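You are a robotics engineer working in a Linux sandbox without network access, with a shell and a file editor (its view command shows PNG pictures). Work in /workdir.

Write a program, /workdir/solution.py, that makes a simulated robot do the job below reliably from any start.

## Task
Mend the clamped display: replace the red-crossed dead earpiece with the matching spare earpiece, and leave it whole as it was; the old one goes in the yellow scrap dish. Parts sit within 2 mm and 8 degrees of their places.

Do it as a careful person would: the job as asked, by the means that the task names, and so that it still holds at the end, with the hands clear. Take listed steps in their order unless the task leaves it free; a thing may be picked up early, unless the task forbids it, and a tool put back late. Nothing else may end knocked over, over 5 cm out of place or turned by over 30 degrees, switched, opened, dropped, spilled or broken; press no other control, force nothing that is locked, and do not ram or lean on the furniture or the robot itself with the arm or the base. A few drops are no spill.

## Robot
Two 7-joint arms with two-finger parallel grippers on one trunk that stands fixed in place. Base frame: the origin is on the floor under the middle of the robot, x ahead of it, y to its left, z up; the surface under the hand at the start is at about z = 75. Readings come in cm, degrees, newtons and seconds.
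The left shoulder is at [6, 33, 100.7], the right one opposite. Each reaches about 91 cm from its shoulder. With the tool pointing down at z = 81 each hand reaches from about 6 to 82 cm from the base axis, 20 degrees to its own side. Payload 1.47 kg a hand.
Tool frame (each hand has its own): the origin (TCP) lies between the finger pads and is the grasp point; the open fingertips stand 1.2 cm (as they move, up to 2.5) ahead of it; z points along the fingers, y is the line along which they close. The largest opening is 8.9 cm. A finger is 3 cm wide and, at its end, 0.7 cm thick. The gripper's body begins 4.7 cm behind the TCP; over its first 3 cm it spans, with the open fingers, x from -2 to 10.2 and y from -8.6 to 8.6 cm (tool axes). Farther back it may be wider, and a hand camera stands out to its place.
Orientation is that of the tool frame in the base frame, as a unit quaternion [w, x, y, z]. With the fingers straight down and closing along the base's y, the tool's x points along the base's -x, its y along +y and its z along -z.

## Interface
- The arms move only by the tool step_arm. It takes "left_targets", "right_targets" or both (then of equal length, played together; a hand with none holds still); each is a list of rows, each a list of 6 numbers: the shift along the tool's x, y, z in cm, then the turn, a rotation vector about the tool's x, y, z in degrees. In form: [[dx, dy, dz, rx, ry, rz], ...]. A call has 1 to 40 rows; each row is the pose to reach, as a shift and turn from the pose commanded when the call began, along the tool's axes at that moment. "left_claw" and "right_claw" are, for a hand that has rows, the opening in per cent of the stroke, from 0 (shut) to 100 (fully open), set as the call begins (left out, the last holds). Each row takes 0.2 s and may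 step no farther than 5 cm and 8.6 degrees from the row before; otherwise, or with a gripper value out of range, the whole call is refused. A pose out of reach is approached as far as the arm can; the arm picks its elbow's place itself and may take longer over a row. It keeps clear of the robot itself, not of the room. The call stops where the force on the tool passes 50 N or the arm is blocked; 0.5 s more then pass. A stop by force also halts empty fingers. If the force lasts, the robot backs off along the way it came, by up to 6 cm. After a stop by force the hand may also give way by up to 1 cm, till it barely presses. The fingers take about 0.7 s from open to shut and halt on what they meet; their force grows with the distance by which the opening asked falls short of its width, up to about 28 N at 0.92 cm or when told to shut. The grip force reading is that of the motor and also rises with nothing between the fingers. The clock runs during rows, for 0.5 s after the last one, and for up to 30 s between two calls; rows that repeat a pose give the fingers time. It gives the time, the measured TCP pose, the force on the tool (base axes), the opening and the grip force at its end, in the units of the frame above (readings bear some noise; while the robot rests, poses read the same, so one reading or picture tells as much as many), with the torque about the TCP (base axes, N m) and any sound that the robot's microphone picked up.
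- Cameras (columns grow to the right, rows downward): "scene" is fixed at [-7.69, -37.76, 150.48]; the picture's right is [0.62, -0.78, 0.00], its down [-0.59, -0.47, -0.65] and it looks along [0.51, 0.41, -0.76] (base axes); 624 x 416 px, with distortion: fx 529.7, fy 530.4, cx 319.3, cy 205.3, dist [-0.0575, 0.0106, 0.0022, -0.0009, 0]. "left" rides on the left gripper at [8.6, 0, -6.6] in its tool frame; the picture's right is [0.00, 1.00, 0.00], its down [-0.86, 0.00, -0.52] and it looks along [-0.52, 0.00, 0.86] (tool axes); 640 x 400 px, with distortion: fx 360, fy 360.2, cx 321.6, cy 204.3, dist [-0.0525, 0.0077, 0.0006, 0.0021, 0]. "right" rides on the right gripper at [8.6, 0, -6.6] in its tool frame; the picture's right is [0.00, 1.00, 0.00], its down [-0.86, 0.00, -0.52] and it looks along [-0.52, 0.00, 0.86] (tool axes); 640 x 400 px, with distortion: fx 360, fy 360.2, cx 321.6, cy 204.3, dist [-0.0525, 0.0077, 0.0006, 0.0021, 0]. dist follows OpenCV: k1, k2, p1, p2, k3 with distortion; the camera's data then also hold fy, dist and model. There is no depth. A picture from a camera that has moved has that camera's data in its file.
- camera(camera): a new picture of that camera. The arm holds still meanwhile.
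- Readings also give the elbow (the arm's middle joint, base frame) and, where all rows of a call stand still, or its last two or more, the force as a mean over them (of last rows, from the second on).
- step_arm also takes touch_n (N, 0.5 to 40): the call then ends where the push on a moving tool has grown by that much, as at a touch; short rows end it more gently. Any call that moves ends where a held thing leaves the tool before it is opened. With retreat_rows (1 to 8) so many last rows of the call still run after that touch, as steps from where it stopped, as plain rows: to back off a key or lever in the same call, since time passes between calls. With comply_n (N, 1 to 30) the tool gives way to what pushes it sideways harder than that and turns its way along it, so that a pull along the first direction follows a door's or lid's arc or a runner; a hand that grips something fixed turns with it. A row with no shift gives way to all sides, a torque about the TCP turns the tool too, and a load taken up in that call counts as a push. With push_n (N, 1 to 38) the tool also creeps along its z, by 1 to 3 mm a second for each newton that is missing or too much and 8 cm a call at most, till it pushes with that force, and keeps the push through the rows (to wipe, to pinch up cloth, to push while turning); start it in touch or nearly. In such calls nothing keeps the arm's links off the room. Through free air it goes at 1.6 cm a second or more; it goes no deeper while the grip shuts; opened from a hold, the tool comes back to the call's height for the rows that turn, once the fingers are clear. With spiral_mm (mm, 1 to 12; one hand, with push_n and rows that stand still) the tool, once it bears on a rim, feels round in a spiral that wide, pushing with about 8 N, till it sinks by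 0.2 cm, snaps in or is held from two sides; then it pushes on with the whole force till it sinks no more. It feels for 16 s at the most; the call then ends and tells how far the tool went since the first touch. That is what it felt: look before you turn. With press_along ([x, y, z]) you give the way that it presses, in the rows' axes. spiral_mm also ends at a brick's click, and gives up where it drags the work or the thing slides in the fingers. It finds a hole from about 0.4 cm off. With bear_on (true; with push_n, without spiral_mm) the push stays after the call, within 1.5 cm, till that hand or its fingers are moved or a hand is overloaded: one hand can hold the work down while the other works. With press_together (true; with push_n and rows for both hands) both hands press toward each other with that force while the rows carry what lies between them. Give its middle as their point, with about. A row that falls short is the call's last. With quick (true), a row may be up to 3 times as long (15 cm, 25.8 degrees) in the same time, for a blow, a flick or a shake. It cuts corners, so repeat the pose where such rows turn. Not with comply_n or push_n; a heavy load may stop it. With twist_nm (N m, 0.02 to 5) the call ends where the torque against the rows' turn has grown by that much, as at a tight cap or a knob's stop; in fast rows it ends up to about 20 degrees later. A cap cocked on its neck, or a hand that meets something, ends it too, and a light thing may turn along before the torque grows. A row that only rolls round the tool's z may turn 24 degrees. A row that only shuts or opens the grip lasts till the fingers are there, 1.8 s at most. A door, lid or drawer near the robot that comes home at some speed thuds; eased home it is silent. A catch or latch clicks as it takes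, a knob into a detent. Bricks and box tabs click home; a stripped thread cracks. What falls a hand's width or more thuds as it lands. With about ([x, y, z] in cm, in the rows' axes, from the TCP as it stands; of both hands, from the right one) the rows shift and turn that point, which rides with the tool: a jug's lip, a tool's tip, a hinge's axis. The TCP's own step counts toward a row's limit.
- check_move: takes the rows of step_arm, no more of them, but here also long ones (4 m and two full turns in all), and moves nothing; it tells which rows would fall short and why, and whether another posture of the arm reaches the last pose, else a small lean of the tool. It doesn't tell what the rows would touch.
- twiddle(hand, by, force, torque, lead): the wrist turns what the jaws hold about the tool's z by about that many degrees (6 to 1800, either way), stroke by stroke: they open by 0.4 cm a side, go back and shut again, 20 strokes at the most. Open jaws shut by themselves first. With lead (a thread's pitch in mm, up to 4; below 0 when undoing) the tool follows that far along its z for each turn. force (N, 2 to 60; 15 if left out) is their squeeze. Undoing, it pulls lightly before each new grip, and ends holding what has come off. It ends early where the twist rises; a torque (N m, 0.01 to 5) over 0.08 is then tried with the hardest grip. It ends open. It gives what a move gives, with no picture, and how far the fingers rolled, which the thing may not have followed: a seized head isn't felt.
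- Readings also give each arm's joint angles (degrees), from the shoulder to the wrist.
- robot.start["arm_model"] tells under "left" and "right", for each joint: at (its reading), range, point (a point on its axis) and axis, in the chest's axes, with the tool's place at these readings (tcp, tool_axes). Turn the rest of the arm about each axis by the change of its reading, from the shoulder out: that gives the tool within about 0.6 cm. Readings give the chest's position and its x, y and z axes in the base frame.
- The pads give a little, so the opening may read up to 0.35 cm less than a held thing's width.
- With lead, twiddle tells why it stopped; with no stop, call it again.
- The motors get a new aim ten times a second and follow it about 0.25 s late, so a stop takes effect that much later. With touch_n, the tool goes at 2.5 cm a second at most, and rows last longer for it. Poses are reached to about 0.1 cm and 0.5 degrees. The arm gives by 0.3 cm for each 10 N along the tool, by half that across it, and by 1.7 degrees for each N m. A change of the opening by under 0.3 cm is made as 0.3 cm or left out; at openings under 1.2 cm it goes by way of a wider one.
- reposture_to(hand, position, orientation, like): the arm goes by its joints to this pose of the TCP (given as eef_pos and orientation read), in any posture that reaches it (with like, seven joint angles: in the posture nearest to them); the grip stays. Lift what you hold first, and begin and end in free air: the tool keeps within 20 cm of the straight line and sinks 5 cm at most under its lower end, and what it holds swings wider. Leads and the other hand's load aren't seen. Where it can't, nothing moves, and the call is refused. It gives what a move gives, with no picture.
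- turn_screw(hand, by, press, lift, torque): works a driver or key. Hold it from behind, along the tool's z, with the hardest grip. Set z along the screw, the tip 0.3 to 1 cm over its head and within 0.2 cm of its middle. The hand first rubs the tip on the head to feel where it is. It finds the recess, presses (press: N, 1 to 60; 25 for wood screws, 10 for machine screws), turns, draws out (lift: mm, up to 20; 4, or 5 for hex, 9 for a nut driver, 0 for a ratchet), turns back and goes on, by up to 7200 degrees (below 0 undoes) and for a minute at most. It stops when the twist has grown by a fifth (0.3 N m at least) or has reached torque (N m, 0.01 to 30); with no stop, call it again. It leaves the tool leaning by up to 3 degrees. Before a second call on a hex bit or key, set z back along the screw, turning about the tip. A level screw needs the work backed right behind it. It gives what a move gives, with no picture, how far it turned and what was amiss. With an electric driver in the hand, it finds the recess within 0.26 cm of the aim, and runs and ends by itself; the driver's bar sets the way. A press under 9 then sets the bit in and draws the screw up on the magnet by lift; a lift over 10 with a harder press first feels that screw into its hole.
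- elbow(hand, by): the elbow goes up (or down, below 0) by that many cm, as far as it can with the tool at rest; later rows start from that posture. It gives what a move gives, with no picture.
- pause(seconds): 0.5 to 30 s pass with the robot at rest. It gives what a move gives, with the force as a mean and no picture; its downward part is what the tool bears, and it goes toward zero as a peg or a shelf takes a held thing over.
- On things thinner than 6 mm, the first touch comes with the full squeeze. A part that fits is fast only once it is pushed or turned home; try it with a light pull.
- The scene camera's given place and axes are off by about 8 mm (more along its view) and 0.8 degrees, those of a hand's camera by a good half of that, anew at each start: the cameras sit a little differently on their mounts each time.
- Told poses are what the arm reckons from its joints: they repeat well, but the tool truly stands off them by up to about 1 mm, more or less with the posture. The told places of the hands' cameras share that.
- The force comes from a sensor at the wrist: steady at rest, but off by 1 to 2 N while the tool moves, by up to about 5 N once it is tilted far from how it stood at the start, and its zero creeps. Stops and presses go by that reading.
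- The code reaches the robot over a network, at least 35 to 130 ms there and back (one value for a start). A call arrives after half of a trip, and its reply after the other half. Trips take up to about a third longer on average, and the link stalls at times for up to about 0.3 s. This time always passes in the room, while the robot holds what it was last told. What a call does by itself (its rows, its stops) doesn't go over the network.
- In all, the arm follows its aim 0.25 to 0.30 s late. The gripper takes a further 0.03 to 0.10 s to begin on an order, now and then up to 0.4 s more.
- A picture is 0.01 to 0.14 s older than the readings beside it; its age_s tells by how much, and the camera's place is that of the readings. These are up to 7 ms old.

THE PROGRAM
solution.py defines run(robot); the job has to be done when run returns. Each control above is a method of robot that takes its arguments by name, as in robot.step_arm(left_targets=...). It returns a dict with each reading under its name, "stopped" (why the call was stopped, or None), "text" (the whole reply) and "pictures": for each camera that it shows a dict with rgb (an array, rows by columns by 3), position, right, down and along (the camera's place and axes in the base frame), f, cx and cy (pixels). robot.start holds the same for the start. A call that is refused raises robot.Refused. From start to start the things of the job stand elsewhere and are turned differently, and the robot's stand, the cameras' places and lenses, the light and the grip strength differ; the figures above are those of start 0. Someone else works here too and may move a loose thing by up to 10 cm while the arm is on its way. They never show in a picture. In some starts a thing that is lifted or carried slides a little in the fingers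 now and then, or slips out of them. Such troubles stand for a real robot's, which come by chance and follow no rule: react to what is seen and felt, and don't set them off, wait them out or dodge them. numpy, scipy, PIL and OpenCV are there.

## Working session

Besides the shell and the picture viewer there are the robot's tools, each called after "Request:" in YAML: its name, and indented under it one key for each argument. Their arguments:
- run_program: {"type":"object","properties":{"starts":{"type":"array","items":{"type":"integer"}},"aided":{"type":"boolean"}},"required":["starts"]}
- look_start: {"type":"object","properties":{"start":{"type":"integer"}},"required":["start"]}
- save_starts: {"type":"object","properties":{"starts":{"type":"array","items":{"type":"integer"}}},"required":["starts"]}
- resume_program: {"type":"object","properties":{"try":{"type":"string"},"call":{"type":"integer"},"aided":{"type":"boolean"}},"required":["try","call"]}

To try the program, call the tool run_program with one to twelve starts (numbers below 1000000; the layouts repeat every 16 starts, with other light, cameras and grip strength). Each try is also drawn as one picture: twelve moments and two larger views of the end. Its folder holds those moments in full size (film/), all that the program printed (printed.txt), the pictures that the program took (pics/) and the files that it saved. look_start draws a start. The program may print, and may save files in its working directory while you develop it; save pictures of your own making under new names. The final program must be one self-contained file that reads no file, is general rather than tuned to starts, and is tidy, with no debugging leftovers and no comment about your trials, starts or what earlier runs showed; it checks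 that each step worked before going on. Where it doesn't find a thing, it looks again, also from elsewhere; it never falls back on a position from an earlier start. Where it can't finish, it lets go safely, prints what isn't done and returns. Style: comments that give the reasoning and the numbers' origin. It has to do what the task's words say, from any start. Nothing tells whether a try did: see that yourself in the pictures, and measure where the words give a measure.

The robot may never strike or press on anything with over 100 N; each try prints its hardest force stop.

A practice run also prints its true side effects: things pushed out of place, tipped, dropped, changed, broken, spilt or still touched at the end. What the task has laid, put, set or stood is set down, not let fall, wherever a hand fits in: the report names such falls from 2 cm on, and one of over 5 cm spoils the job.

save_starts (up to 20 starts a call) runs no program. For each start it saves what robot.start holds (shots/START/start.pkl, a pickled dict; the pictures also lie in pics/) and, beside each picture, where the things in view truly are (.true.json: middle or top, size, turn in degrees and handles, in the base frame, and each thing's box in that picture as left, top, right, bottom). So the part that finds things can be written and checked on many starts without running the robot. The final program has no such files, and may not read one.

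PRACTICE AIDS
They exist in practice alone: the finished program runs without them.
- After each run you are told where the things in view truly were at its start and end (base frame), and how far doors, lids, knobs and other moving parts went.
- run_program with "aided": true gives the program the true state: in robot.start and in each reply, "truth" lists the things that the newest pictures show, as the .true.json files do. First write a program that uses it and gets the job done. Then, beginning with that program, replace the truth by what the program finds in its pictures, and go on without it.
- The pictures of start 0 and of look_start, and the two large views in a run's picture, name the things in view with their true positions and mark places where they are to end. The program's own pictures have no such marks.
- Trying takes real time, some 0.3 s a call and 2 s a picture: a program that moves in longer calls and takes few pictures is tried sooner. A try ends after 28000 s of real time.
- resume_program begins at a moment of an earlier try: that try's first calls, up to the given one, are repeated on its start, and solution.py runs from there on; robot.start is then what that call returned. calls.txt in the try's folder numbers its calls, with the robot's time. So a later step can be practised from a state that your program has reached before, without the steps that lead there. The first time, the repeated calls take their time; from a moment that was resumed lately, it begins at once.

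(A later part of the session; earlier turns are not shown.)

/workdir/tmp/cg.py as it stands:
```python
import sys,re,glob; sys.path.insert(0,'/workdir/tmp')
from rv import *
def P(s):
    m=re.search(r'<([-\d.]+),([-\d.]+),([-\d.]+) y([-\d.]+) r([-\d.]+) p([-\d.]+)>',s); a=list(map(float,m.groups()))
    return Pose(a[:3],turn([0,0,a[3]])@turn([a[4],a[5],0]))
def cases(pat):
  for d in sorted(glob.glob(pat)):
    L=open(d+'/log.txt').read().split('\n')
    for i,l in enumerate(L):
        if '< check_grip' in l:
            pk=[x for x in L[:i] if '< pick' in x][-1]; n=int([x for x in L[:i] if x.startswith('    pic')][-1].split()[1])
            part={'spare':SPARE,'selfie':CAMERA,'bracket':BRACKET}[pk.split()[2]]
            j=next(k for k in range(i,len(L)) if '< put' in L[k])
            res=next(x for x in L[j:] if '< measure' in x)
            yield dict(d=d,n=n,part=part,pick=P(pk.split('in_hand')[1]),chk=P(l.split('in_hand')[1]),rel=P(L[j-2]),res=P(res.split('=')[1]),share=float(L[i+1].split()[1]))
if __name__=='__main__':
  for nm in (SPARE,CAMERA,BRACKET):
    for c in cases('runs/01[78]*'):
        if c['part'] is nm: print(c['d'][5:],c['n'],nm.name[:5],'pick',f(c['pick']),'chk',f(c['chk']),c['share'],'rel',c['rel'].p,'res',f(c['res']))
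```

```bash
cd /workdir && cat src/motion.py
```

```text
# ---------------------------------------------------------------- the hand

STROKE = 8.9
WIDE = 5.3      # opening for looking: the fingers are out of the way, yet still short enough to clear everything
DOWN = np.diag([-1.0, 1.0, -1.0])
# A frame between the fingertips that is level when they point down. Nearly shut, they touch 2.49 past the TCP.
TIPS = Pose((0, 0, 2.49), DOWN)


class Stuck(Exception):
    """A step can't be done."""


def tool_pose(readings, side):
    w, x, y, z = readings[side + "_orientation"]
    return Pose(readings[side + "_eef_pos"], Rotation.from_quat([x, y, z, w]).as_matrix())


def rows_between(start, goal, step):
    """Rows for step_arm along a straight line, at most step cm and 8 degrees apart."""
    change = start.inverse * goal
    whole = np.r_[change.p, Rotation.from_matrix(change.R).as_rotvec(degrees=True)]
    count = int(np.clip(np.ceil(max(np.linalg.norm(whole[:3]) / step, np.linalg.norm(whole[3:]) / 8)), 1, 36))
    return [(whole * (i + 1) / count).tolist() for i in range(count)]


class Hand:
    """The right hand and its camera, in the base frame."""

    def __init__(self, robot):
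        self.robot, self.readings = robot, robot.start
        self.latched = False    # whether the last sound was a part snapping in, rather than popping out
        self.gain = 1.0         # white balance
        picture = robot.start["pictures"]["right"]
        axes = Rotation.from_matrix(np.c_[picture["right"], picture["down"], picture["along"]]).as_matrix()
        self.mount = self.tool.inverse * Pose(picture["position"], axes)

    @property
    def tool(self):
        return tool_pose(self.readings, "right")

    @property
    def opening(self):
        return self.readings["right_grip_width"]

    def step(self, rows, opening=None, **limits):
        """Play rows; tells whether the call was stopped on the way."""
        if opening is not None:
            limits["right_claw"] = float(100 * opening / STROKE)
        self.readings = self.robot.step_arm(right_targets=rows, **limits)
        for sound in re.findall("snap|pop", "".join(re.findall("heard:.*", self.readings["text"]))):
            self.latched = sound == "snap"
        return bool(self.readings["stopped"])

    def set_opening(self, opening):
        self.step([[0] * 6] * 2, opening)

    def photograph(self):
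        """A view whose pose is in the tool's frame."""
        return View(self.robot.camera(camera="right")["pictures"]["right"], self.mount, self.opening, self.gain)

    def view(self):
        view = self.photograph()
        view.mask_fingers()
        view.pose = self.tool * view.pose
        return view

    def calibrate(self):
        """Find where the camera sits from how it sees the fingers at two openings; tells whether that worked.

        Its given place is off by some 0.5 cm, five times the play in the pockets.
        """
        sights = []
        for opening in (WIDE, 2.0):
            self.set_opening(opening)
            sights.append((self.photograph(), finger_edges(self.opening)))

        doubt, shifts = [0.6, 0.6, 0.6, 0.4, 0.4, 0.4], (0, -0.4, 0.4, -0.8, 0.8, -1.2, 1.2)
        fingers, _ = best_fit(sights, [Pose(self.mount.R @ [a, b, 0]) for a in shifts for b in shifts], doubt, (12, 8, 4, 2))
        fingers, share = best_fit(sights, [fingers], doubt, (3, 2, 2))
        if share < 0.8:
            return False
        self.mount = fingers.inverse * self.mount
        return True


# ---------------------------------------------------------------- the job

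ATTEMPTS = 8
SEAT = Pose()
# Heights of the fingertips. Nothing around the clamp stands higher than 0.8.
SCAN, LOOK = 14.0, 2.3
HOVER = 0.7        # over a part's top
FARTHEST = 7.0      # beyond this x the hand would come near the machines behind the clamp
# The bracket waits on the free table to the left. The camera tumbles if it falls far, so it waits on the
# display's shield; it lies at the far side there, which leaves the near side as a lane for the dead earpiece.
# Each has a second place, in case the first is taken.
RESTS = {BRACKET: (Pose((0.5, 6.5, TABLE)), Pose((0.5, 11.0, TABLE))),
         CAMERA: (Pose((4.3, -6.0, SHIELD)), Pose((4.3, -9.5, SHIELD)))}
LANE = Pose((-1.5, -8.5, SHIELD))
IN_DISH = Pose((-1.2, 1.0, DISH_FLOOR - TABLE))     # centres the earpiece with its flex


def distance(a, b):
    return np.linalg.norm((a.p - b.p)[:2])


def on_clamp(point):
    return -3.9 < point[0] < 5.1 and -13.8 < point[1] < 2.8


def grip_on(part, pose):
    """Where the fingertips go to take a part: beside its body, at the height of its lowest end."""
    ends = pose([(x, 0, 0) for x in part.body])
    x = part.grip_x
    if abs(pose.R[2, 0]) > 0.2:     # it leans on something, which the 3.2 wide fingers have to miss
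        x = np.mean(part.body) - 1.1 * np.sign(pose.R[2, 0])
    return Pose.level([*pose((x, 0, part.height / 2))[:2], ends[:, 2].min()], pose.yaw)


def near_seat(part, pose):
    """Whether a part reaches into the room that the fingers and the earpiece's flex need around the seat."""
    return (abs(pose(part.edges[:, :3])[:, :2]) < [4.5, 3.0]).all(1).any()


def in_pocket(part, pose):
    """Whether a part lies in its seat. Of the 0.2 and 8 degrees allowed, a quarter is kept for measuring error."""
    centred = np.linalg.norm((pose(part.middle) - part.middle)[:2]) < 0.15 and abs(pose.yaw) < 6
    # On the pocket's wall a corner stands 0.15 high; a part that snaps in waits as high until it is pressed.
    corners = pose([(x, side * part.width / 2, 0) for x in part.body for side in (-1, 1)])
    return centred and (part.snaps or corners[:, 2].max() < 0.1)


class Repair:
    def __init__(self, robot):
        self.robot, self.hand = robot, Hand(robot)
        self.clamp = Pose()     # in the base frame
        self.held = None        # the part in the fingers
        self.in_hand = None     # its pose in the fingertips' frame
        self.waiting = []       # the parts that have been set aside
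        # Where to look first: where each thing was last seen or put. The mat is in front of the clamp,
        # and the dish to the right of it.
        self.places = {BRACKET: SEAT, CAMERA: SEAT, DEAD: SEAT, SPARE: Pose((-9, 0, BESIDE)), DISH: Pose((-4, -22, TABLE))}

    # -------- moving

    @property
    def tips(self):
        return self.clamp.inverse * self.hand.tool * TIPS

    def go(self, tips, step=3.0, opening=None, **limits):
        """Move the fingertips in a straight line, pointing down; tells whether something stopped them."""
        goal = Pose.level(self.clamp(tips.p), self.clamp.yaw + tips.yaw) * TIPS.inverse
        rows = rows_between(self.hand.tool, goal, step)
        return self.hand.step(rows + rows[-1:], opening, **limits)

    def travel(self, tips, opening=None):
        """Go somewhere with an empty hand, above everything."""
        if self.tips.p[2] < LOOK - 0.3:
            self.go(self.tips.at_height(LOOK))
        self.swivel(tips.yaw)
        self.go(tips.at_height(max(tips.p[2], LOOK)), opening=opening)
        if tips.p[2] < LOOK:
            self.go(tips, step=1.0, touch_n=6)

    def swivel(self, yaw):
        """The wrist's range ends some 60 degrees to the left, so lead turns that would pass it the other way."""
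        now, then = (wrap(angle + 125) - 125 for angle in (self.tips.yaw, yaw))
        if abs(then - now) > 170:
            self.go(Pose.level(self.tips.p, (now + then) / 2))

    def line_up(self, tips):
        """The joints move in steps worth up to 0.1 at the tips: nudge sideways until they land within 0.045."""
        for _ in range(10):
            if distance(self.tips, tips) < 0.045:
                break
            miss = (tips.p - self.tips.p) * [1, 1, 0]
            self.hand.step([[*(0.6 * self.hand.tool.R.T @ self.clamp.R @ miss).tolist(), 0, 0, 0]] * 2)

    def lower(self, tips, slack):
        """Feel down to a pose and up to slack below it, slowly enough to stop at a light touch."""
        for _ in range(3):      # the force reading wavers in motion, so feel again after a touch that came early
            touched = self.go(tips.at_height(tips.p[2] - slack), step=0.06, touch_n=1.5)
            if not touched or self.tips.p[2] < tips.p[2] + 0.3:
                break

    # -------- looking

    def look(self):
        """A view whose pose is in the clamp's frame. Where it shows most of the clamp, that frame is renewed."""
        view = self.hand.view()
        seen = fit([(view, CLAMP.edges)], self.clamp, [0.3, 0.3, 0.3, 0.6, 0.6, 0.6], (9, 6, 4, 3, 2))
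        if support(view, CLAMP.edges, seen) > 0.8:
            self.clamp = seen
        view.pose = self.clamp.inverse * view.pose
        return view

    def look_at(self, point):
        """A close view of a point. The camera looks down 4 behind the fingers."""
        self.travel(Pose((min(point[0] + 4, FARTHEST), point[1], LOOK)), WIDE)
        return self.look()

    def note(self, thing, pose):
        """Remember a find; of two turns that look alike, take the one nearer to the last."""
        change = pose.yaw - self.places[thing].yaw
        self.places[thing] = pose * Pose.level((0, 0, 0), wrap(change, thing.period) - change)
        return self.places[thing]

    def scan(self, thing):
        """Search from above, first over the thing's last place and then around it."""
        x, y, _ = self.places[thing].p
        for dx, dy in ((1, 0), (-7, 0), (9, 0), (-3, 14), (-3, -14), (-15, 0), (7, 14), (7, -14)):
            self.travel(Pose((min(x + dx, FARTHEST), y + dy, SCAN)), WIDE)
            pose = detect(self.look(), thing, self.tips.p, 15)
            if pose:
                return self.note(thing, pose)
        raise Stuck(f"the {thing.name} is nowhere to be seen")

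    def find(self, part):
        """Get a close view with the part in its middle; gives the view and the part's pose."""
        for _ in range(ATTEMPTS):
            last = self.places[part]
            view = self.look_at(last([part.grip_x, 0, 0]))
            pose = detect(view, part, last(part.middle), 6)
            if not pose:
                self.scan(part)
            elif distance(self.note(part, pose), last) < 2:
                return view, self.places[part]
        raise Stuck(f"the {part.name} doesn't show clearly")

    def measure(self, part):
        """Look at the part, then again with the open fingers over it; gives its pose, with height and tilt.

        If the two views disagree, the part was moved in between, and it starts over.
        """
        for _ in range(ATTEMPTS):
            far, pose = self.find(part)
            grip = grip_on(part, pose)
            self.travel(grip.at_height(pose(part.middle)[2] + HOVER), part.width + 0.8)
            sights = [(far, part.edges), (self.look(), part.edges)]
            # One view leaves the distance unsure, so the guesses lie along its line of sight.
            ray = pose(part.middle) - far.pose.p
            guesses = [Pose(pose.p + stretch * ray, pose.R) for stretch in (0, -0.04, 0.04)]
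            both, share = best_fit(sights, guesses, [0.5, 0.5, 0.5, 6, 6, 5], (9, 6, 4, 3, 2, 2), 0.4)
            if share > 0.7:
                return self.note(part, both)
        raise Stuck(f"the {part.name} can't be measured")

    # -------- handling

    def holding(self):
        """Whether the part is still between the fingers; without it they shut 0.55 further."""
        if self.held and abs(self.hand.opening - self.held.width) > 0.25:
            self.release()
        return self.held is not None

    def pick(self, part, pose):
        """Take the part from under the open fingers; tells whether they hold it.

        The pads end 0.2 above the fingertips and the parts are thin, so the tips have to rest on what the part
        lies on. A spare's rib is narrower than the spare; there they stop level with its foot.
        """
        grip = grip_on(part, pose)
        on_rib = not on_clamp(grip.p) and grip.p[2] > MAT + 0.35
        self.go(grip.at_height(self.tips.p[2]))
        self.go(grip.at_height(grip.p[2] + 0.5), step=0.3, touch_n=4)
        self.lower(grip, 0.0 if on_rib else 0.5)
        self.hand.set_opening(part.width - 0.55)
        seen = self.tips.inverse * pose     # closing centres the part and squares it up, but leaves its pitch
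        self.held, self.in_hand = part, Pose(seen.p * [1, 0, 1], turn([0, -np.degrees(np.arcsin(seen.R[2, 0])), 0]))
        if self.holding():
            self.go(self.tips.at_height(part.clearance), step=0.25)
        return self.holding()

    def tips_for(self, place):
        """Where the fingertips are when the held part's foot is at a place."""
        body = self.in_hand([(x, 0, 0) for x in self.held.body])
        return place * Pose((np.mean(self.held.body) - body[:, 0].mean(), -body[:, 1].mean(), max(0, -body[:, 2].min())))

    def carry(self, place):
        """Take the held part over a place, low and slowly; tells whether it is still held."""
        tips = self.tips_for(place).at_height(self.held.clearance)
        self.swivel(tips.yaw)
        if self.go(tips, step=1.0) and self.holding():
            raise Stuck(f"something is in the way of the {self.held.name}")
        return self.holding()

    def check_grip(self):
        """See where the part is in the fingers now: it may have slid along them."""
        sights = [(self.look(), self.held.edges)]
        guesses = [self.tips * Pose((slide, 0, 0)) * self.in_hand for slide in (0, -0.3, 0.3, -0.6, 0.6)]
        pose, share = best_fit(sights, guesses, [0.4, 0.05, 0.08, 0.5, 3, 0.7], least_shown=0.2)
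        seen = self.tips.inverse * pose
        # The fingers' shadow takes some of its edges. The squeeze lifts a part by up to 0.2, which looks like a slide.
        if share > 0.6 and distance(seen, self.in_hand) > 0.2:
            self.in_hand = seen

    def put(self, place):
        """Set the held part down at a place under the hand and let go, unless something there is in the way."""
        tips = self.tips_for(place)
        self.go(tips.at_height(tips.p[2] + 0.5), step=0.3, touch_n=4)
        self.lower(tips, 0.5)
        if not self.holding():
            return
        if self.tips.p[2] > tips.p[2] + 0.8:    # more than a pocket is deep: the part would fall from here
            self.go(self.tips.at_height(max(self.held.clearance, self.tips.p[2] + 0.3)), step=0.25)
            return
        if place is SEAT:
            self.line_up(tips)
        self.release()

    def deliver(self, *places):
        """Bring the held part to the first of these places that is free, unless it slips on the way."""
        for place in places:
            if self.holding() and self.carry(place):
                if place is SEAT:
                    self.check_grip()
                self.put(place)
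        if self.holding():
            raise Stuck(f"there is no room to set the {self.held.name} down")

    def release(self):
        self.places[self.held] = self.tips * self.in_hand
        self.hand.set_opening(self.held.width + 0.8)
        self.held = None

    def press(self, part):
        """Push a part home with the shut fingers; tells whether it was heard to snap in and still lies right."""
        top = Pose((part.grip_x, 0, part.height))
        self.go(top.at_height(part.height + 0.9), opening=0)
        self.lower(top, 0.4)
        self.hand.step([[0] * 6] * 8, push_n=20)
        self.go(top.at_height(LOOK + 0.7))      # the push leaves the aim 0.7 under the tool
        return self.hand.latched and in_pocket(part, self.measure(part))

    # -------- the steps

    def find_clamp(self):
        left = tool_pose(self.robot.start, "left")
        self.robot.step_arm(left_targets=rows_between(left, Pose((35, 33, 108), left.R), 4))     # out of the way
        # With the elbow out to the side the wrist is at the end of its range over the bench, so choose the posture.
        self.hand.readings = self.robot.reposture_to(hand="right", position=[44, -15, 103], orientation=[0, 0, 1, 0],
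                                                     like=[24, 1, -2, 115, 0, 64, -158])
        for x, y in ((44, -15), (36, -15), (54, -15), (48, 5), (48, -35)):
            self.go(Pose((x, y, 100.5)))
            clamp = detect(self.hand.view(), CLAMP, (x + 6, y), 28, least=0.7)     # from afar; checked from close by below
            if clamp:
                break
        else:
            raise Stuck("the clamp is nowhere to be seen")
        self.clamp = Pose.level([*clamp.p[:2], CLAMP.levels[0]], clamp.yaw)
        for spot in ((-3, 11, 3), (-3, 17, 4), (-12, 20, 4)):      # bare table, for the fingers to stand out against
            self.travel(Pose(spot))
            if self.hand.calibrate():
                break
        else:
            raise Stuck("the fingers don't show clearly enough to aim them")
        self.travel(Pose((5, -3, 5)), WIDE)
        view = self.hand.view()
        clamp = detect(view, CLAMP, self.clamp(CLAMP.middle), 3)
        if not clamp:
            raise Stuck("the clamp doesn't show clearly")
        self.clamp = clamp
        grey = view.mean_colour(self.clamp(SHIELD_MIDDLE))
        self.hand.gain = grey.mean() / grey

    def find_supplies(self):
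        """Make sure of the spare and the dish before anything is taken apart."""
        self.scan(SPARE)
        self.scan(DISH)

    def set_aside(self, part):
        for _ in range(ATTEMPTS):
            if not near_seat(part, self.find(part)[1]):
                return
            if self.pick(part, self.measure(part)):
                self.deliver(*RESTS[part])
        raise Stuck(f"the {part.name} doesn't come away")

    def take_off(self, part):
        self.set_aside(part)
        self.waiting.append(part)

    def clear_seat(self):
        """Set aside again any waiting part that someone has moved next to the seat."""
        if self.waiting:
            view = self.look_at(SEAT.p)
            for part in self.waiting:
                pose = detect(view, part, SEAT.p, 6)
                if pose and near_seat(part, pose):
                    self.set_aside(part)

    def scrap(self):
        """Lay the dead earpiece in the dish. If that has been moved meanwhile, the next round sees it."""
        for _ in range(ATTEMPTS):
            dish, (_, pose) = self.scan(DISH), self.find(DEAD)
            if (abs((dish.inverse * pose)(DEAD.edges[:, :3])[:, :2]) < DISH_RIM).all():
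                return
            self.clear_seat()
            square = dish * Pose.level((0, 0, 0), wrap(dish.yaw, 90) - dish.yaw)    # along whichever side is nearer to x
            if self.pick(DEAD, self.measure(DEAD)) and (not near_seat(DEAD, pose) or self.carry(LANE)):
                self.deliver(square * IN_DISH, LANE)
        raise Stuck("the dead earpiece doesn't get into the dish")

    def install(self, part):
        """Put a part in its seat, and press it home if it is one that snaps in."""
        if part in self.waiting:
            self.waiting.remove(part)
        for _ in range(ATTEMPTS):
            self.hand.latched = False
            self.clear_seat()
            if not self.pick(part, self.measure(part)):
                continue
            self.deliver(SEAT)
            if in_pocket(part, self.measure(part)) and (not part.snaps or self.press(part)):
                return
        raise Stuck(f"the {part.name} doesn't go home")

    def withdraw(self):
        """Set down whatever is still held, and lift the hand clear."""
        if self.holding():
            self.go(self.tips.at_height(TABLE - 0.3), step=0.1, touch_n=2)
            self.release()
        self.go(self.tips.at_height(max(self.tips.p[2], SCAN)))


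def run(robot):
    job = Repair(robot)
    steps = [("find the clamp", job.find_clamp),
             ("find the spare and the dish", job.find_supplies),
             ("take off the bracket", lambda: job.take_off(BRACKET)),
             ("take out the selfie camera", lambda: job.take_off(CAMERA)),
             ("lay the dead earpiece in the dish", job.scrap),
             ("put in the spare earpiece", lambda: job.install(SPARE)),
             ("press the selfie camera back in", lambda: job.install(CAMERA)),
             ("press the bracket back on", lambda: job.install(BRACKET))]
    for number, (_, step) in enumerate(steps):
        try:
            step()
        except (Stuck, robot.Refused) as reason:
            print(f"Stopped: {reason}. Not done: " + "; ".join(name for name, _ in steps[number:]) + ".")
            break
    else:
        print("The earpiece is replaced.")
    job.withdraw()
```

```bash
cd /workdir && cat src/vision.py; cat tmp/b1.py; cat tmp/resume.py; cat src/inject.py; cat src/debug.py; cat tmp/build.sh
```

```text
"""Swap the dead earpiece of a clamped display for the matching spare.

The earpiece lies under the selfie camera's flex, and both lie under a bracket. So the bracket
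and the camera come off, the earpieces are swapped, and the two go back and are pressed home.

The right hand does all of it, guided by its own camera. The pockets leave 0.1 cm of play, which
is no more than the arm's own error. Therefore the fingers and the parts are both measured against
the clamp within one picture, and each move of a part is checked by a look and redone if it failed.

Lengths are in cm and angles in degrees. Places are in the clamp's frame: the origin is on the floor
of the display under the bracket's middle, x points away from the robot, y to its left, z up.
"""
import re
from dataclasses import dataclass

import cv2
import numpy as np
from scipy.spatial.transform import Rotation


# ---------------------------------------------------------------- frames and pictures

def turn(rotvec):
    return Rotation.from_rotvec(rotvec, degrees=True).as_matrix()


def wrap(angle, period=360):
    return (angle + period / 2) % period - period / 2


class Pose:
    """A rigid frame: its origin p, and its axes as the columns of R."""

    def __init__(self, p=(0, 0, 0), R=np.eye(3)):
        self.p, self.R = np.array(p, float), np.array(R, float)

    @staticmethod
    def level(p, yaw=0.0):
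        return Pose(p, turn([0, 0, yaw]))

    def __mul__(self, other):
        return Pose(self(other.p), self.R @ other.R)

    def __call__(self, points):
        return np.asarray(points, float) @ self.R.T + self.p

    def at_height(self, z):
        return Pose([*self.p[:2], z], self.R)

    @property
    def inverse(self):
        return Pose(-self.R.T @ self.p, self.R.T)

    @property
    def yaw(self):
        return np.degrees(np.arctan2(self.R[1, 0], self.R[0, 0]))

    @property
    def tilt(self):
        return np.degrees(np.arccos(np.clip(self.R[2, 2], -1, 1)))


def finger_length(opening):
    """How far past the TCP the pads' lower edges are seen; the fingers swing back as they open."""
    return np.interp(opening, [0, 1.3, 2.7, 3.6, 5.3, 8.9], [2.1, 2.195, 2.185, 2.125, 1.915, 0.915])


class View:
    """A picture of the hand camera. Its pose (x right, y down, z ahead) starts out in the tool's frame."""

    def __init__(self, picture, mount, opening, gain=1.0):
        self.rgb = cv2.GaussianBlur((picture["rgb"] * gain).astype(np.float32), (0, 0), 0.7)
        self.pose, self.opening = mount, opening
        self.focal = np.array([picture["f"], picture.get("fy", picture["f"])])
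        self.centre = np.array([picture["cx"], picture["cy"]])
        self.dist = picture.get("dist", np.zeros(5))
        self.usable = np.zeros(self.rgb.shape[:2], np.uint8)
        self.usable[3:-3, 3:-3] = 1

    def mask_fingers(self):
        """Rule out what the fingers cover: they are 3.2 wide, 0.7 thick at the tip and 2 thick 6 further back."""
        for side in (-1, 1):
            corners = np.array([(x, side * (self.opening / 2 + out), finger_length(self.opening) - back)
                                for x in (-1.6, 1.6) for out, back in ((0, 0), (0.7, 0), (0, 6), (2, 6))])
            cv2.fillConvexPoly(self.usable, cv2.convexHull(self.project(corners).round().astype(np.int32)), 0)

    def project(self, points):
        c = (points - self.pose.p) @ self.pose.R
        depth = np.maximum(c[..., 2], 1e-3)
        x, y = np.clip(c[..., 0] / depth, -1.5, 1.5), np.clip(c[..., 1] / depth, -1.5, 1.5)
        k1, k2, p1, p2, k3 = self.dist
        r2 = x * x + y * y
        s = 1 + r2 * (k1 + r2 * (k2 + r2 * k3))
        bent = [x * s + 2 * p1 * x * y + p2 * (r2 + 2 * x * x), y * s + 2 * p2 * x * y + p1 * (r2 + 2 * y * y)]
        return np.stack(bent, -1) * self.focal + self.centre

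    def shows(self, uv):
        column, row = np.moveaxis(np.clip(uv.round(), 0, np.array(self.usable.shape[::-1]) - 1).astype(int), -1, 0)
        return self.usable[row, column] > 0

    def colour(self, uv):
        """Colours at a two-dimensional array of pixel places."""
        return cv2.remap(self.rgb, uv.astype(np.float32), None, cv2.INTER_CUBIC, borderMode=cv2.BORDER_REPLICATE)

    def mean_colour(self, points):
        return self.colour(self.project(points)[None])[0].mean(0)


# ---------------------------------------------------------------- what the things look like

# An edge's contrast weighs red, green and blue. The sum is higher on the edge's left, which is the
# inside of a box or disc. EITHER stands for an outline whose background may be lighter or darker.
LIGHT = np.array([1, 1, 1]) / 3
WARM = np.array([0.5, 0, -0.5])
YELLOW = np.array([0.25, 0.25, -0.7])
STEEL = np.array([-0.4, 0, 1])      # bare metal is bluer than wood and lighter than black plastic
EITHER = np.zeros(3)


def line(a, b, contrast, count=6, trim=0.1):
    """Samples of a straight edge, as rows of point, direction and contrast."""
    a, b = np.array(a, float), np.array(b, float)
    length = np.linalg.norm(b - a)
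    along = (b - a) / length
    return np.array([np.r_[a + s * along, along, contrast] for s in np.linspace(trim, length - trim, count)])


def box(x0, x1, y0, y1, z, contrast, sides="rfln", spacing=0.25, trim=0.1):
    """Samples of a level rectangle's right, far, left and near sides."""
    ends = {"r": ((x0, y0), (x1, y0)), "f": ((x1, y0), (x1, y1)), "l": ((x1, y1), (x0, y1)), "n": ((x0, y1), (x0, y0))}
    return np.vstack([line((*a, z), (*b, z), contrast, max(2, round(np.hypot(*np.subtract(a, b)) / spacing)), trim)
                      for a, b in (ends[side] for side in sides)])


def disc(x, y, z, radius, contrast, count):
    a = np.arange(count) * 2 * np.pi / count
    return np.array([np.r_[x + radius * c, y + radius * s, z, -s, c, 0, contrast] for c, s in zip(np.cos(a), np.sin(a))])


def patch(x0, x1, y0, y1, z):
    return np.array([(x, y, z) for x in np.linspace(x0, x1, 4) for y in np.linspace(y0, y1, 3)])


def finger_edges(opening):
    """The dark fingers' tips and outer sides, on the face that the camera sees (tool frame)."""
    x, y, z = 1.6, opening / 2 + 0.7, finger_length(opening)
    return np.vstack([line((x, y, z), (x, y - 0.45, z), -LIGHT, 5), line((x, 0.45 - y, z), (x, -y, z), -LIGHT, 5),
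                      line((x, y, z - 1.3), (x, y, z), -LIGHT, 8), line((x, -y, z), (x, -y, z - 1.3), -LIGHT, 8)])


TABLE, DISH_FLOOR, MAT, SHIELD = -1.73, -1.33, -1.43, 0.03
BESIDE = -1.2       # midway between the table and the mat's ribs (-0.73), on which the spares lie


@dataclass(eq=False)
class Thing:
    """A model. A part's frame is the clamp's while the part is in its seat, so its foot is at z = 0."""
    name: str
    edges: np.ndarray
    tints: list             # (points, least, most): bounds on their (red - green) / (red + green)
    levels: tuple = (0.0, BESIDE)   # heights that its foot may stand at
    period: float = 360             # it looks the same when turned by this much
    cell: float = 0.08              # step of the search for it
    width: float = 0.0              # across the fingers
    height: float = 0.0
    grip_x: float = 0.0             # where the fingers' middle goes
    clearance: float = 0.0          # height that it is carried at
    body: tuple = (0.0, 0.0)        # from where to where along x it can be gripped
    snaps: bool = False             # whether it has to be pressed home

    @property
    def middle(self):
        return self.edges[:, :3].mean(0)


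GREY = (-0.06, 0.06)

# All sizes were measured on the things themselves, in close pictures from known places.
SHIELD_MIDDLE = patch(-1, 0.5, -11, -8.5, SHIELD)
CLAMP = Thing("clamp", np.vstack([
    box(-2.21, 3.41, -11.55, -3.11, 0.035, LIGHT, spacing=0.3),             # the display's metal shield
    box(-3.77, 4.945, -13.7, 2.64, -0.37, -WARM, "rl", 0.6, 0.4),           # the blue plate's ends
    box(-3.77, 4.945, -3.5, 2.64, -0.37, -WARM, "fn", 0.75, 0.4),           # its sides, clear of the jaws
    box(-3.73, -2.83, -10.02, -4.03, 0.1, WARM, "f", 0.5, 0.2)]),           # the near orange jaw
    [], levels=(75 - TABLE,), period=180, cell=0.25)
DISH_RIM = (2.9, 4.2)
DISH = Thing("scrap dish", np.vstack([
    box(-2.9, 2.9, -4.2, 4.2, 1.6, YELLOW, spacing=0.7, trim=0.8),          # the rim, outside and inside
    box(-2.6, 2.6, -3.9, 3.9, 1.6, -LIGHT, spacing=0.7, trim=0.8)]),
    [], levels=(TABLE,), period=180, cell=0.15)
BRACKET = Thing("bracket", np.vstack([
    box(-2.1, 2.1, -0.885, 0.885, 0.745, STEEL, "rl", 0.35),
    box(-2.1, 2.1, -0.885, 0.885, 0.745, STEEL, "fn", 0.15)]),
    [(patch(-1.4, 1.4, -0.6, 0.6, 0.745), *GREY)],
    period=180, width=1.77, height=0.745, clearance=1.4, body=(-2.1, 2.1), snaps=True)
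# The camera is held by the fingers' far end, so that they stay clear of the earpiece next to it.
CAMERA = Thing("selfie camera", np.vstack([
    disc(-1.505, 0, 0.57, 0.34, -LIGHT, 12)[2:-1],                          # the lens, but for where the flex begins
    box(-1.98, -1.05, -0.46, 0.46, 0.53, EITHER, "rl", 0.2),                # its cube
    box(-1.05, 0.38, -0.3, 0.3, 0.63, EITHER, "rfl", 0.17)]),               # the brown flex
    [(patch(-0.8, 0.1, -0.12, 0.12, 0.58), 0.08, 0.45), (patch(-1.65, -1.4, -0.12, 0.12, 0.57), -0.2, 0.08)],
    cell=0.06, width=0.92, height=0.6, grip_x=-2.5, clearance=0.6, body=(-1.98, -1.05), snaps=True)
# Of the spares, only the matching one has the dead one's plate, dots and connector.
EARPIECE = np.vstack([
    box(-0.65, 1.68, -0.565, 0.252, 0.45, LIGHT, "fln", 0.2),               # the bright plate
    box(-0.65, 1.68, -0.565, 0.252, 0.45, EITHER, "r", 0.3),
    disc(2.645, 0.137, 0.4, 0.23, LIGHT, 10),                               # the two sensors
    disc(2.167, -0.26, 0.305, 0.124, -LIGHT, 4),
    box(2.67, 3.31, -2.57, -2.065, 0.32, EITHER, "rfl")])                   # the connector
CROSS = patch(0.4, 0.6, -0.2, -0.1, 0.45)
DEAD = Thing("dead earpiece", EARPIECE, [(CROSS, 0.09, 1)], width=1.2, height=0.45, grip_x=0.65, clearance=0.95, body=(-0.85, 1.75))
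SPARE = Thing("spare earpiece", EARPIECE, [(CROSS, *GREY)], width=1.2, height=0.45, grip_x=0.65, clearance=0.95, body=(-0.85, 1.75))


# ---------------------------------------------------------------- finding them in pictures

def find_edges(view, edges, pose, reach):
    """For each sample, the strongest fitting step within reach pixels across its edge, and its height."""
    uv = view.project(pose(edges[:, :3]))
    along = view.project(pose(edges[:, :3] + 0.01 * edges[:, 3:6])) - uv
    along /= np.linalg.norm(along, axis=1, keepdims=True) + 1e-9
    across = np.c_[along[:, 1], -along[:, 0]]
    offsets = np.arange(-reach - 1, reach + 1.01, 0.5)
    profile = sum(view.colour((uv + k * along)[:, None] + offsets[:, None] * across[:, None]) for k in (-1, 0, 1)) / 3
    step = profile[:, 2:] - profile[:, :-2]
    signed = edges[:, 6:].any(1)[:, None]
    step = np.where(signed, np.einsum("nsc,nc->ns", step, edges[:, 6:]), np.sqrt((step ** 2).mean(2)))
    best = step[:, 1:-1].argmax(1) + 1
    a, b, c = (step[np.arange(len(best)), best + k] for k in (-1, 0, 1))
    peak = offsets[best + 1] + 0.5 * np.clip(0.5 * (a - c) / np.minimum(a - 2 * b + c, -1e-6), -1, 1)
    return uv + peak[:, None] * across, across, b * ((b >= a) & (b >= c) & view.shows(uv))


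def fit(sights, guess, doubt, reaches=(6, 4, 3, 2, 2)):
    """The pose that lays the edges onto the pictures; sights is a list of (view, edges).

    doubt tells how far the guess may be off: along x, y and z, then turned about them.
    """
    def moved(d):
        return Pose(guess.p + d[:3], turn(d[3:]) @ guess.R)

    def misses(d):
        pose = moved(d)
        return np.concatenate([((view.project(pose(edges[:, :3])) - uv) * across).sum(1)
                               for (view, edges), (uv, across, _) in zip(sights, matches)])

    d, stiffness = np.zeros(6), 1 / np.array(doubt, float) ** 2
    for reach in reaches:
        matches = [find_edges(view, edges, moved(d), reach) for view, edges in sights]
        found = np.concatenate([height for *_, height in matches]) > 2     # grey levels per pixel; below is grain
        J = np.stack([misses(d + 1e-4 * e) - misses(d) for e in np.eye(6)], 1) / 1e-4
        for _ in range(4):
            miss = misses(d)
            weight = found / (1 + (miss / max(0.5, reach / 4)) ** 2) / 0.5 ** 2    # edges are good to 0.5 pixel
            d = d - np.linalg.solve(J.T @ (J * weight[:, None]) + np.diag(stiffness), J.T @ (weight * miss) + stiffness * d)
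    return moved(d)


def support(view, edges, pose, least_shown=0.6):
    """The share of the samples in sight that have an edge within a pixel; 0 if too few are in sight."""
    expected = view.project(pose(edges[:, :3]))
    shown = view.shows(expected)
    uv, _, height = find_edges(view, edges, pose, 2)
    good = (height > 2) & (np.linalg.norm(uv - expected, axis=1) < 1)
    return good[shown].mean() if shown.mean() >= least_shown else 0.0


def tints_agree(view, thing, pose):
    for points, least, most in thing.tints:
        red, green, _ = view.mean_colour(pose(points))
        if not least < (red - green) / (red + green + 1) < most:
            return False
    return True


def candidates(view, thing, around, span, count=5):
    """The best level poses within span of a point, by sliding the model over the picture as seen from above."""
    edges, cell = thing.edges, thing.cell
    middle = thing.middle
    inner, margin = int(span / cell), int(np.linalg.norm(edges[:, :3] - middle, axis=1).max() / cell) + 2
    steps = np.arange(-inner - margin, inner + margin + 1) * cell
    x, y = np.meshgrid(around[0] + steps, around[1] + steps, indexing="ij")
    uv = view.project(np.dstack([x, y, np.full_like(x, around[2] + middle[2])]))
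    slopes = np.array(np.gradient(cv2.GaussianBlur(view.colour(uv), (0, 0), 1), axis=(0, 1)))
    # Only a slope's direction counts, so light and shade don't matter; the 2 keeps grain from counting.
    slopes *= (view.shows(uv) / (np.sqrt((slopes ** 2).sum(0).mean(2)) + 2))[..., None]
    answers, size = {}, 2 * inner + 1
    best, best_yaw = np.zeros((size, size), np.float32), np.zeros((size, size))
    for yaw in np.arange(-thing.period / 2, thing.period / 2, 6):
        R, total = turn([0, 0, yaw]), np.zeros_like(best)
        for edge in edges:
            i, j = margin + np.round(R[:2] @ (edge[:3] - middle) / cell).astype(int)
            heading = round((np.degrees(np.arctan2(edge[4], edge[3])) + yaw) / 22.5) % 16
            key = (heading, *edge[6:])
            if key not in answers:
                rise = np.tensordot(turn([0, 0, 22.5 * heading])[:2, 1], slopes, 1)
                strength = np.sqrt((rise ** 2).mean(2))
                answer = np.clip(2 * rise @ edge[6:], -strength, strength) if edge[6:].any() else strength
                answers[key] = answer.astype(np.float32)
            total += answers[key][i:i + size, j:j + size]
        best_yaw[total > best] = yaw
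        best = np.maximum(best, total)
    peaks = np.argwhere((best > 0) & (best == cv2.dilate(best, np.ones((9, 9), np.uint8))))
    for i, j in peaks[np.argsort(-best[tuple(peaks.T)])[:count]]:
        place = [x[margin + i, 0], y[0, margin + j], around[2]]
        yield Pose.level(place, best_yaw[i, j]) * Pose([-middle[0], -middle[1], 0])


def best_fit(sights, guesses, doubt, reaches=(6, 4, 3, 2, 2), least_shown=0.6):
    """The best supported of the fits from several guesses, and its support. Near ties go to the earlier guess."""
    best, best_share = None, -1.0
    for guess in guesses:
        pose = fit(sights, guess, doubt, reaches)
        share = min(support(view, edges, pose, least_shown) for view, edges in sights)
        if share > best_share + 0.03:
            best, best_share = pose, share
        if best_share > 0.97:
            break
    return best, best_share


def leanings(thing, pose):
    """The thing tipped about its middle to each side, as when it has fallen against an edge."""
    middle = Pose(thing.middle)
    return [pose * middle * Pose(R=turn(tip)) * middle.inverse for tip in ((0, 25, 0), (0, -25, 0), (25, 0, 0), (-25, 0, 0))]


def detect(view, thing, around, span, least=0.8):
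    """The thing's pose if the picture shows it within span of a point (x, y), else None.

    It has to have the least share of its edges: mostly, true finds have over 0.9 and lookalikes under 0.75.
    """
    sights = [(view, thing.edges)]
    guesses = [guess for level in thing.levels for guess in candidates(view, thing, [*around[:2], level], span)]
    finds = [best_fit(sights, [guess], [0.5, 0.5, 0.4, 2, 2, 10]) for guess in guesses]
    finds = [(pose, share) for pose, share in finds if tints_agree(view, thing, pose)]
    if thing.width and all(share < 0.9 for _, share in finds):
        tipped = [best_fit(sights, leanings(thing, pose), [0.7, 0.7, 0.7, 15, 15, 10]) for pose, share in finds if share > 0.4]
        finds += [(pose, share - 0.05) for pose, share in tipped if tints_agree(view, thing, pose)]     # freer, so trusted less
    pose, share = max(finds, key=lambda find: find[1], default=(None, 0))
    return pose if share > least else None
def body(job):
    part = PART; job.places[part] = Pose.level(*WHERE)
    pose = job.measure(part); grip = grip_on(part, pose); h = job.hand
    def rd(tag): print(tag, _f(job.tips), h.readings['right_force'], h.readings['right_ft_torque'])
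    job.go(grip.at_height(job.tips.p[2])); rd('free'); h.step([[0]*6]*3); rd('free')
    job.go(grip.at_height(grip.p[2] + 0.5), step=0.3, touch_n=4); rd('a')
    job.lower(grip, 0.3); rd('low')
    h.step([[0]*6]*3); rd('still')
    job.go(job.tips.at_height(job.tips.p[2]-0.12)); rd('down'); h.step([[0]*6]*3); rd('still')
    top = pose * Pose((part.grip_x, 0, part.height))
    job.travel(top.at_height(LOOK)); job.go(top.at_height(top.p[2] + 0.6), opening=0); rd('over')
    job.lower(top, 0.4); rd('top')
    h.step([[0, SHIFT*(i+1)/8, 0, 0, 0, 0] for i in range(8)], push_n=3); rd('drag')
    job.go(job.tips.at_height(LOOK + 0.5))
    print(_f(pose), '->', _f(job.measure(part)))
"resume.py RUN PIC body.py -> solution.py that restores the state at that picture; prints the call number"
import sys,pickle,re,subprocess,numpy as np
d,n,body=sys.argv[1],int(sys.argv[2]),open(sys.argv[3]).read()
subprocess.run('bash tmp/build.sh',shell=True,stdout=subprocess.DEVNULL)
P=pickle.load(open(f'runs/{d}/v{n:03d}.pkl','rb'))
L=lambda t:f'Pose({t[0].tolist()},{t[1].tolist()})'
open('solution.py','a').write(f'''

def run(robot):
    job = Repair(robot); job.hand.mount = {L(P['mount'])}; job.clamp = {L(P['clamp'])}; job.hand.gain = np.array({np.array(P['gain']).tolist()})
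    job.hand.set_opening(WIDE)
    body(job)
    job.withdraw()

'''+body)
print([l for l in open(f'runs/{d}/calls.txt') if 'camera' in l][n-1])


# ======== practice only: let go on purpose somewhere along a carry
_rng = []; _dropped = set(); _carry = Repair.carry; _stepname = ['']
def _c(self, place):
    if not _rng: _rng.append(np.random.default_rng(int(self.robot.start['pictures']['right']['rgb'].sum()) + 1))
    key = (self.held.name, place is SEAT)
    if key not in _dropped and _rng[0].random() < 0.6:
        _dropped.add(key)
        a, b = self.tips, self.tips_for(place).at_height(self.held.clearance); k = _rng[0].uniform(0.1, 1)
        self.go(Pose.level(a.p + k * (b.p - a.p), a.yaw + k * wrap(b.yaw - a.yaw)), step=1.0)
        _log('    INJECT left the tool', _f(self.tips))
        self.go(Pose.level(a.p + min(1, k + .2) * (b.p - a.p), self.tips.yaw), step=1.0, opening=self.held.width + 0.5)
        self.release()
        return False
    return _carry(self, place)
Repair.carry = _c


# ======== development log
import pickle as _pk, time as _time
np.set_printoptions(precision=2, suppress=True, linewidth=200)
_LOG = open('log.txt', 'w'); _N = [0]; _J = []; _C = [0]
def _log(*a): print(*a, file=_LOG, flush=True)
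def _f(x):
    if isinstance(x, Pose):
        rv = Rotation.from_matrix(turn([0, 0, -x.yaw]) @ x.R).as_rotvec(degrees=True)
        return f"<{x.p[0]:.2f},{x.p[1]:.2f},{x.p[2]:.2f} y{x.yaw:.1f} r{rv[0]:.1f} p{rv[1]:.1f}>"
    if isinstance(x, Thing): return x.name
    if isinstance(x, View): return 'view'
    if isinstance(x, tuple): return ' '.join(map(_f, x))
    return str(x)
def _trace(owner, name, enter=False):
    old = getattr(owner, name)
    def new(*a, **k):
        if enter: _log('>>', name, _f(a[1:]))
        r = old(*a, **k)
        _log('  <', name, _f(a[1:]), '=', _f(r), *(['in_hand', _f(a[0].in_hand)] if name in ('pick', 'check_grip') else []))
        return r
    setattr(owner, name, new)
for _n in 'scan find measure pick carry check_grip put press'.split(): _trace(Repair, _n)
for _n in 'set_aside scrap install find_clamp'.split(): _trace(Repair, _n, True)
_trace(Hand, 'calibrate')
_step = Hand.step
def _s(self, rows, opening=None, **k):
    r = _step(self, rows, opening, **k); R = self.readings; _C[0] += 1
    txt = [l[:17] if 'changed by' in l else l[:160] for l in R['text'].split('\n') if not l.startswith(('left_', 'right_', 'time', 'chest', 'truth', 'right joints'))]
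    _log(f"      {R['time_s']:.1f} n{len(rows)}", _f(_J[0].tips), 'F', R['right_force'], 'w', R['right_grip_width'], k or '', txt or '')
    return r
Hand.step = _s
_init = Repair.__init__
def _i(self, robot): _init(self, robot); _J.append(self)
Repair.__init__ = _i
_photo = Hand.photograph
def _p(self):
    P = self.robot.camera(camera='right')['pictures']['right']; _N[0] += 1
    t = self.tool; m = self.mount; c = _J[0].clamp
    cv2.imwrite(f'v{_N[0]:03d}.png', P['rgb'][:, :, ::-1])
    _pk.dump(dict({k: v for k, v in P.items() if k != 'rgb'}, tool=(t.p, t.R), mount=(m.p, m.R), clamp=(c.p, c.R), w=self.opening, gain=self.gain), open(f'v{_N[0]:03d}.pkl', 'wb'))
    _log('    pic', _N[0])
    return View(P, self.mount, self.opening, self.gain)
Hand.photograph = _p
_support = support; _S = []
def support(*a):
    r = _support(*a); _S.append(r); return r
_look = Repair.look
def _l(self):
    v = _look(self); _log('    clamp', _f(self.clamp), round(_S[-1], 2)); return v
Repair.look = _l
_detect = detect
def detect(*a, **k):
    _S.clear(); r = _detect(*a, **k); _log('    detect', a[1].name, _f(r), np.sort(_S)[::-1][:4]); return r
_bf = best_fit; _B = []
def best_fit(*a, **k):
    r = _bf(*a, **k); _B.append(r[1]); return r
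for _n in ('measure', 'check_grip'):
    def _m(self, *a, _old=getattr(Repair, _n)):
        r = _old(self, *a); _log('    share', round(_B[-1], 2)); return r
    setattr(Repair, _n, _m)
cd /workdir
cat src/vision.py src/motion.py > tmp/clean.py
if [ "$1" = clean ]; then cp tmp/clean.py solution.py; else cat tmp/clean.py src/debug.py > solution.py; fi
python3 -m py_compile solution.py && wc -l solution.py
```

```bash
cd /workdir && tail -25 solution.py; ls runs | tail -30; cat tmp/last.py tmp/sum.py
```

```text
    setattr(Repair, _n, _m)


def run(robot):
    job = Repair(robot); job.hand.mount = Pose([8.360003794893851, 0.04214541296723893, -6.571224044193186],[[0.003659619752656939, -0.8572744107847531, -0.5148467653554022], [0.999986497551478, 0.001237781183965099, 0.005047039970954774], [-0.0036894305785251384, -0.5148582839106263, 0.8572673652896227]]); job.clamp = Pose([43.22313639922414, -3.023914213661349, 76.72200412737945],[[0.9999939574133738, 0.003303036219607376, 0.0010840149780657084], [-0.0033051414866640785, 0.9999926443584329, 0.0019460906409580975], [-0.0010775789965663534, -0.0019496617044129853, 0.9999975188182947]]); job.hand.gain = np.array([0.9976938366889954, 0.9937750697135925, 1.0086497068405151])
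    job.hand.set_opening(WIDE)
    body(job)
    job.withdraw()

PART=CAMERA; WHERE=((1.2,-1.85,0),0); SHIFT=-1.6
def body(job):
    part = PART; job.places[part] = Pose.level(*WHERE)
    pose = job.measure(part); grip = grip_on(part, pose); h = job.hand
    def rd(tag): print(tag, _f(job.tips), h.readings['right_force'], h.readings['right_ft_torque'])
    job.go(grip.at_height(job.tips.p[2])); rd('free'); h.step([[0]*6]*3); rd('free')
    job.go(grip.at_height(grip.p[2] + 0.5), step=0.3, touch_n=4); rd('a')
    job.lower(grip, 0.3); rd('low')
    h.step([[0]*6]*3); rd('still')
    job.go(job.tips.at_height(job.tips.p[2]-0.12)); rd('down'); h.step([[0]*6]*3); rd('still')
    top = pose * Pose((part.grip_x, 0, part.height))
    job.travel(top.at_height(LOOK)); job.go(top.at_height(top.p[2] + 0.6), opening=0); rd('over')
    job.lower(top, 0.4); rd('top')
    h.step([[0, SHIFT*(i+1)/8, 0, 0, 0, 0] for i in range(8)], push_n=3); rd('drag')
    job.go(job.tips.at_height(LOOK + 0.5))
    print(_f(pose), '->', _f(job.measure(part)))
017_start20
017_start21
017_start25
017_start26
017_start29
018_start32
018_start33
018_start34
018_start35
018_start36
018_start37
018_start38
018_start39
018_start40
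018_start41
018_start42
018_start43
019_start44
019_start45
019_start46
019_start47
019_start48
019_start49
019_start50
019_start51
020_start33
020_start36
020_start40
020_start43
020_start47
"close-up of the last far view that was followed by a failed pick / last pictures"
import sys,re,glob; sys.path.insert(0,'/workdir/tmp')
from cg import *
ims=[]
for d in sorted(sum([glob.glob(a) for a in sys.argv[1:]],[])):
    if 'replaced' in open(d+'/printed.txt').read(): continue
    L=open(d+'/log.txt').read().split('\n')
    i=max(k for k,l in enumerate(L) if l.startswith('    detect') and 'None' not in l and 'dish' not in l)
    n=int([x for x in L[:i] if x.startswith('    pic')][-1].split()[1]); pose=P(L[i])
    v=rview(d,n); uv=v.project(pose.p[None])[0]
    im=cv2.resize(gam(cv2.imread(f'{d}/v{n:03d}.png')[:,:,::-1],.6),None,fx=1.5,fy=1.5,interpolation=cv2.INTER_CUBIC)
    im=cv2.getRectSubPix(im,(450,450),tuple(map(float,uv*1.5))); cv2.putText(im,d[-2:]+' v%d'%n,(5,20),0,.7,(0,255,0),2); ims.append(im)
while len(ims)%4: ims.append(0*ims[0])
cv2.imwrite('/workdir/tmp/o.png',np.vstack([np.hstack(ims[i:i+4]) for i in range(0,len(ims),4)]))
import sys,re,glob
for d in sorted(sum([glob.glob(a) for a in sys.argv[1:]],[])):
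    L=open(d+'/log.txt').read().split('\n');ev=[];step=''
    picks=sum('< pick' in l for l in L);pics=sum(l.startswith('    pic') for l in L)
    low=[]
    for i,l in enumerate(L):
        if l.startswith('>>'): step=' '.join(l.split()[1:3])
        if 'left the tool' in l: ev.append(f'[{step}] SLIP '+re.search('<[^>]*>',l)[0])
        elif 'detect' in l and 'None' in l: ev.append(f'[{step}] none {l.split("None")[1].strip()}')
        elif re.search(r'< (pick|press|calibrate).*= False',l): ev.append(f'[{step}] '+l.strip()[:70])
        elif 'out of reach' in l or 'blocked' in l or 'short' in l: ev.append(f'[{step}] '+l.strip()[-120:])
        elif re.search('heard: (?!pop|snap)',l): ev.append(f'[{step}] '+l[l.index('heard'):][:40])
        elif 'detect' in l:
            s=float(re.findall(r'\[([\d.]+)',l)[0])
            if s<.9: low.append(f'{l.split()[1][:3]}{s}')
        elif l.startswith('    share') and float(l.split()[1])<.8: low.append('m'+step[-4:]+l.split()[1])
    seats=[]
    for k in ('spare','selfie','bracket'):
        m=[l for l in L if l.startswith('  < measure '+k)]
        if m: seats.append(re.search('<([^<>]*) y',m[-1][4:])[1])
    grips=[re.search('in_hand <([^ ]*)',l)[1].split(',')[0] for l in L if 'check_grip' in l]
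    print(d.split('/')[-1],'picks',picks,'pics',pics,'seats',seats,'grips',grips,'low',low,open(d+'/printed.txt').read().strip()[-200:].replace('The earpiece is replaced.','OK'))
    for e in ev[:8]: print('      ',e)
```

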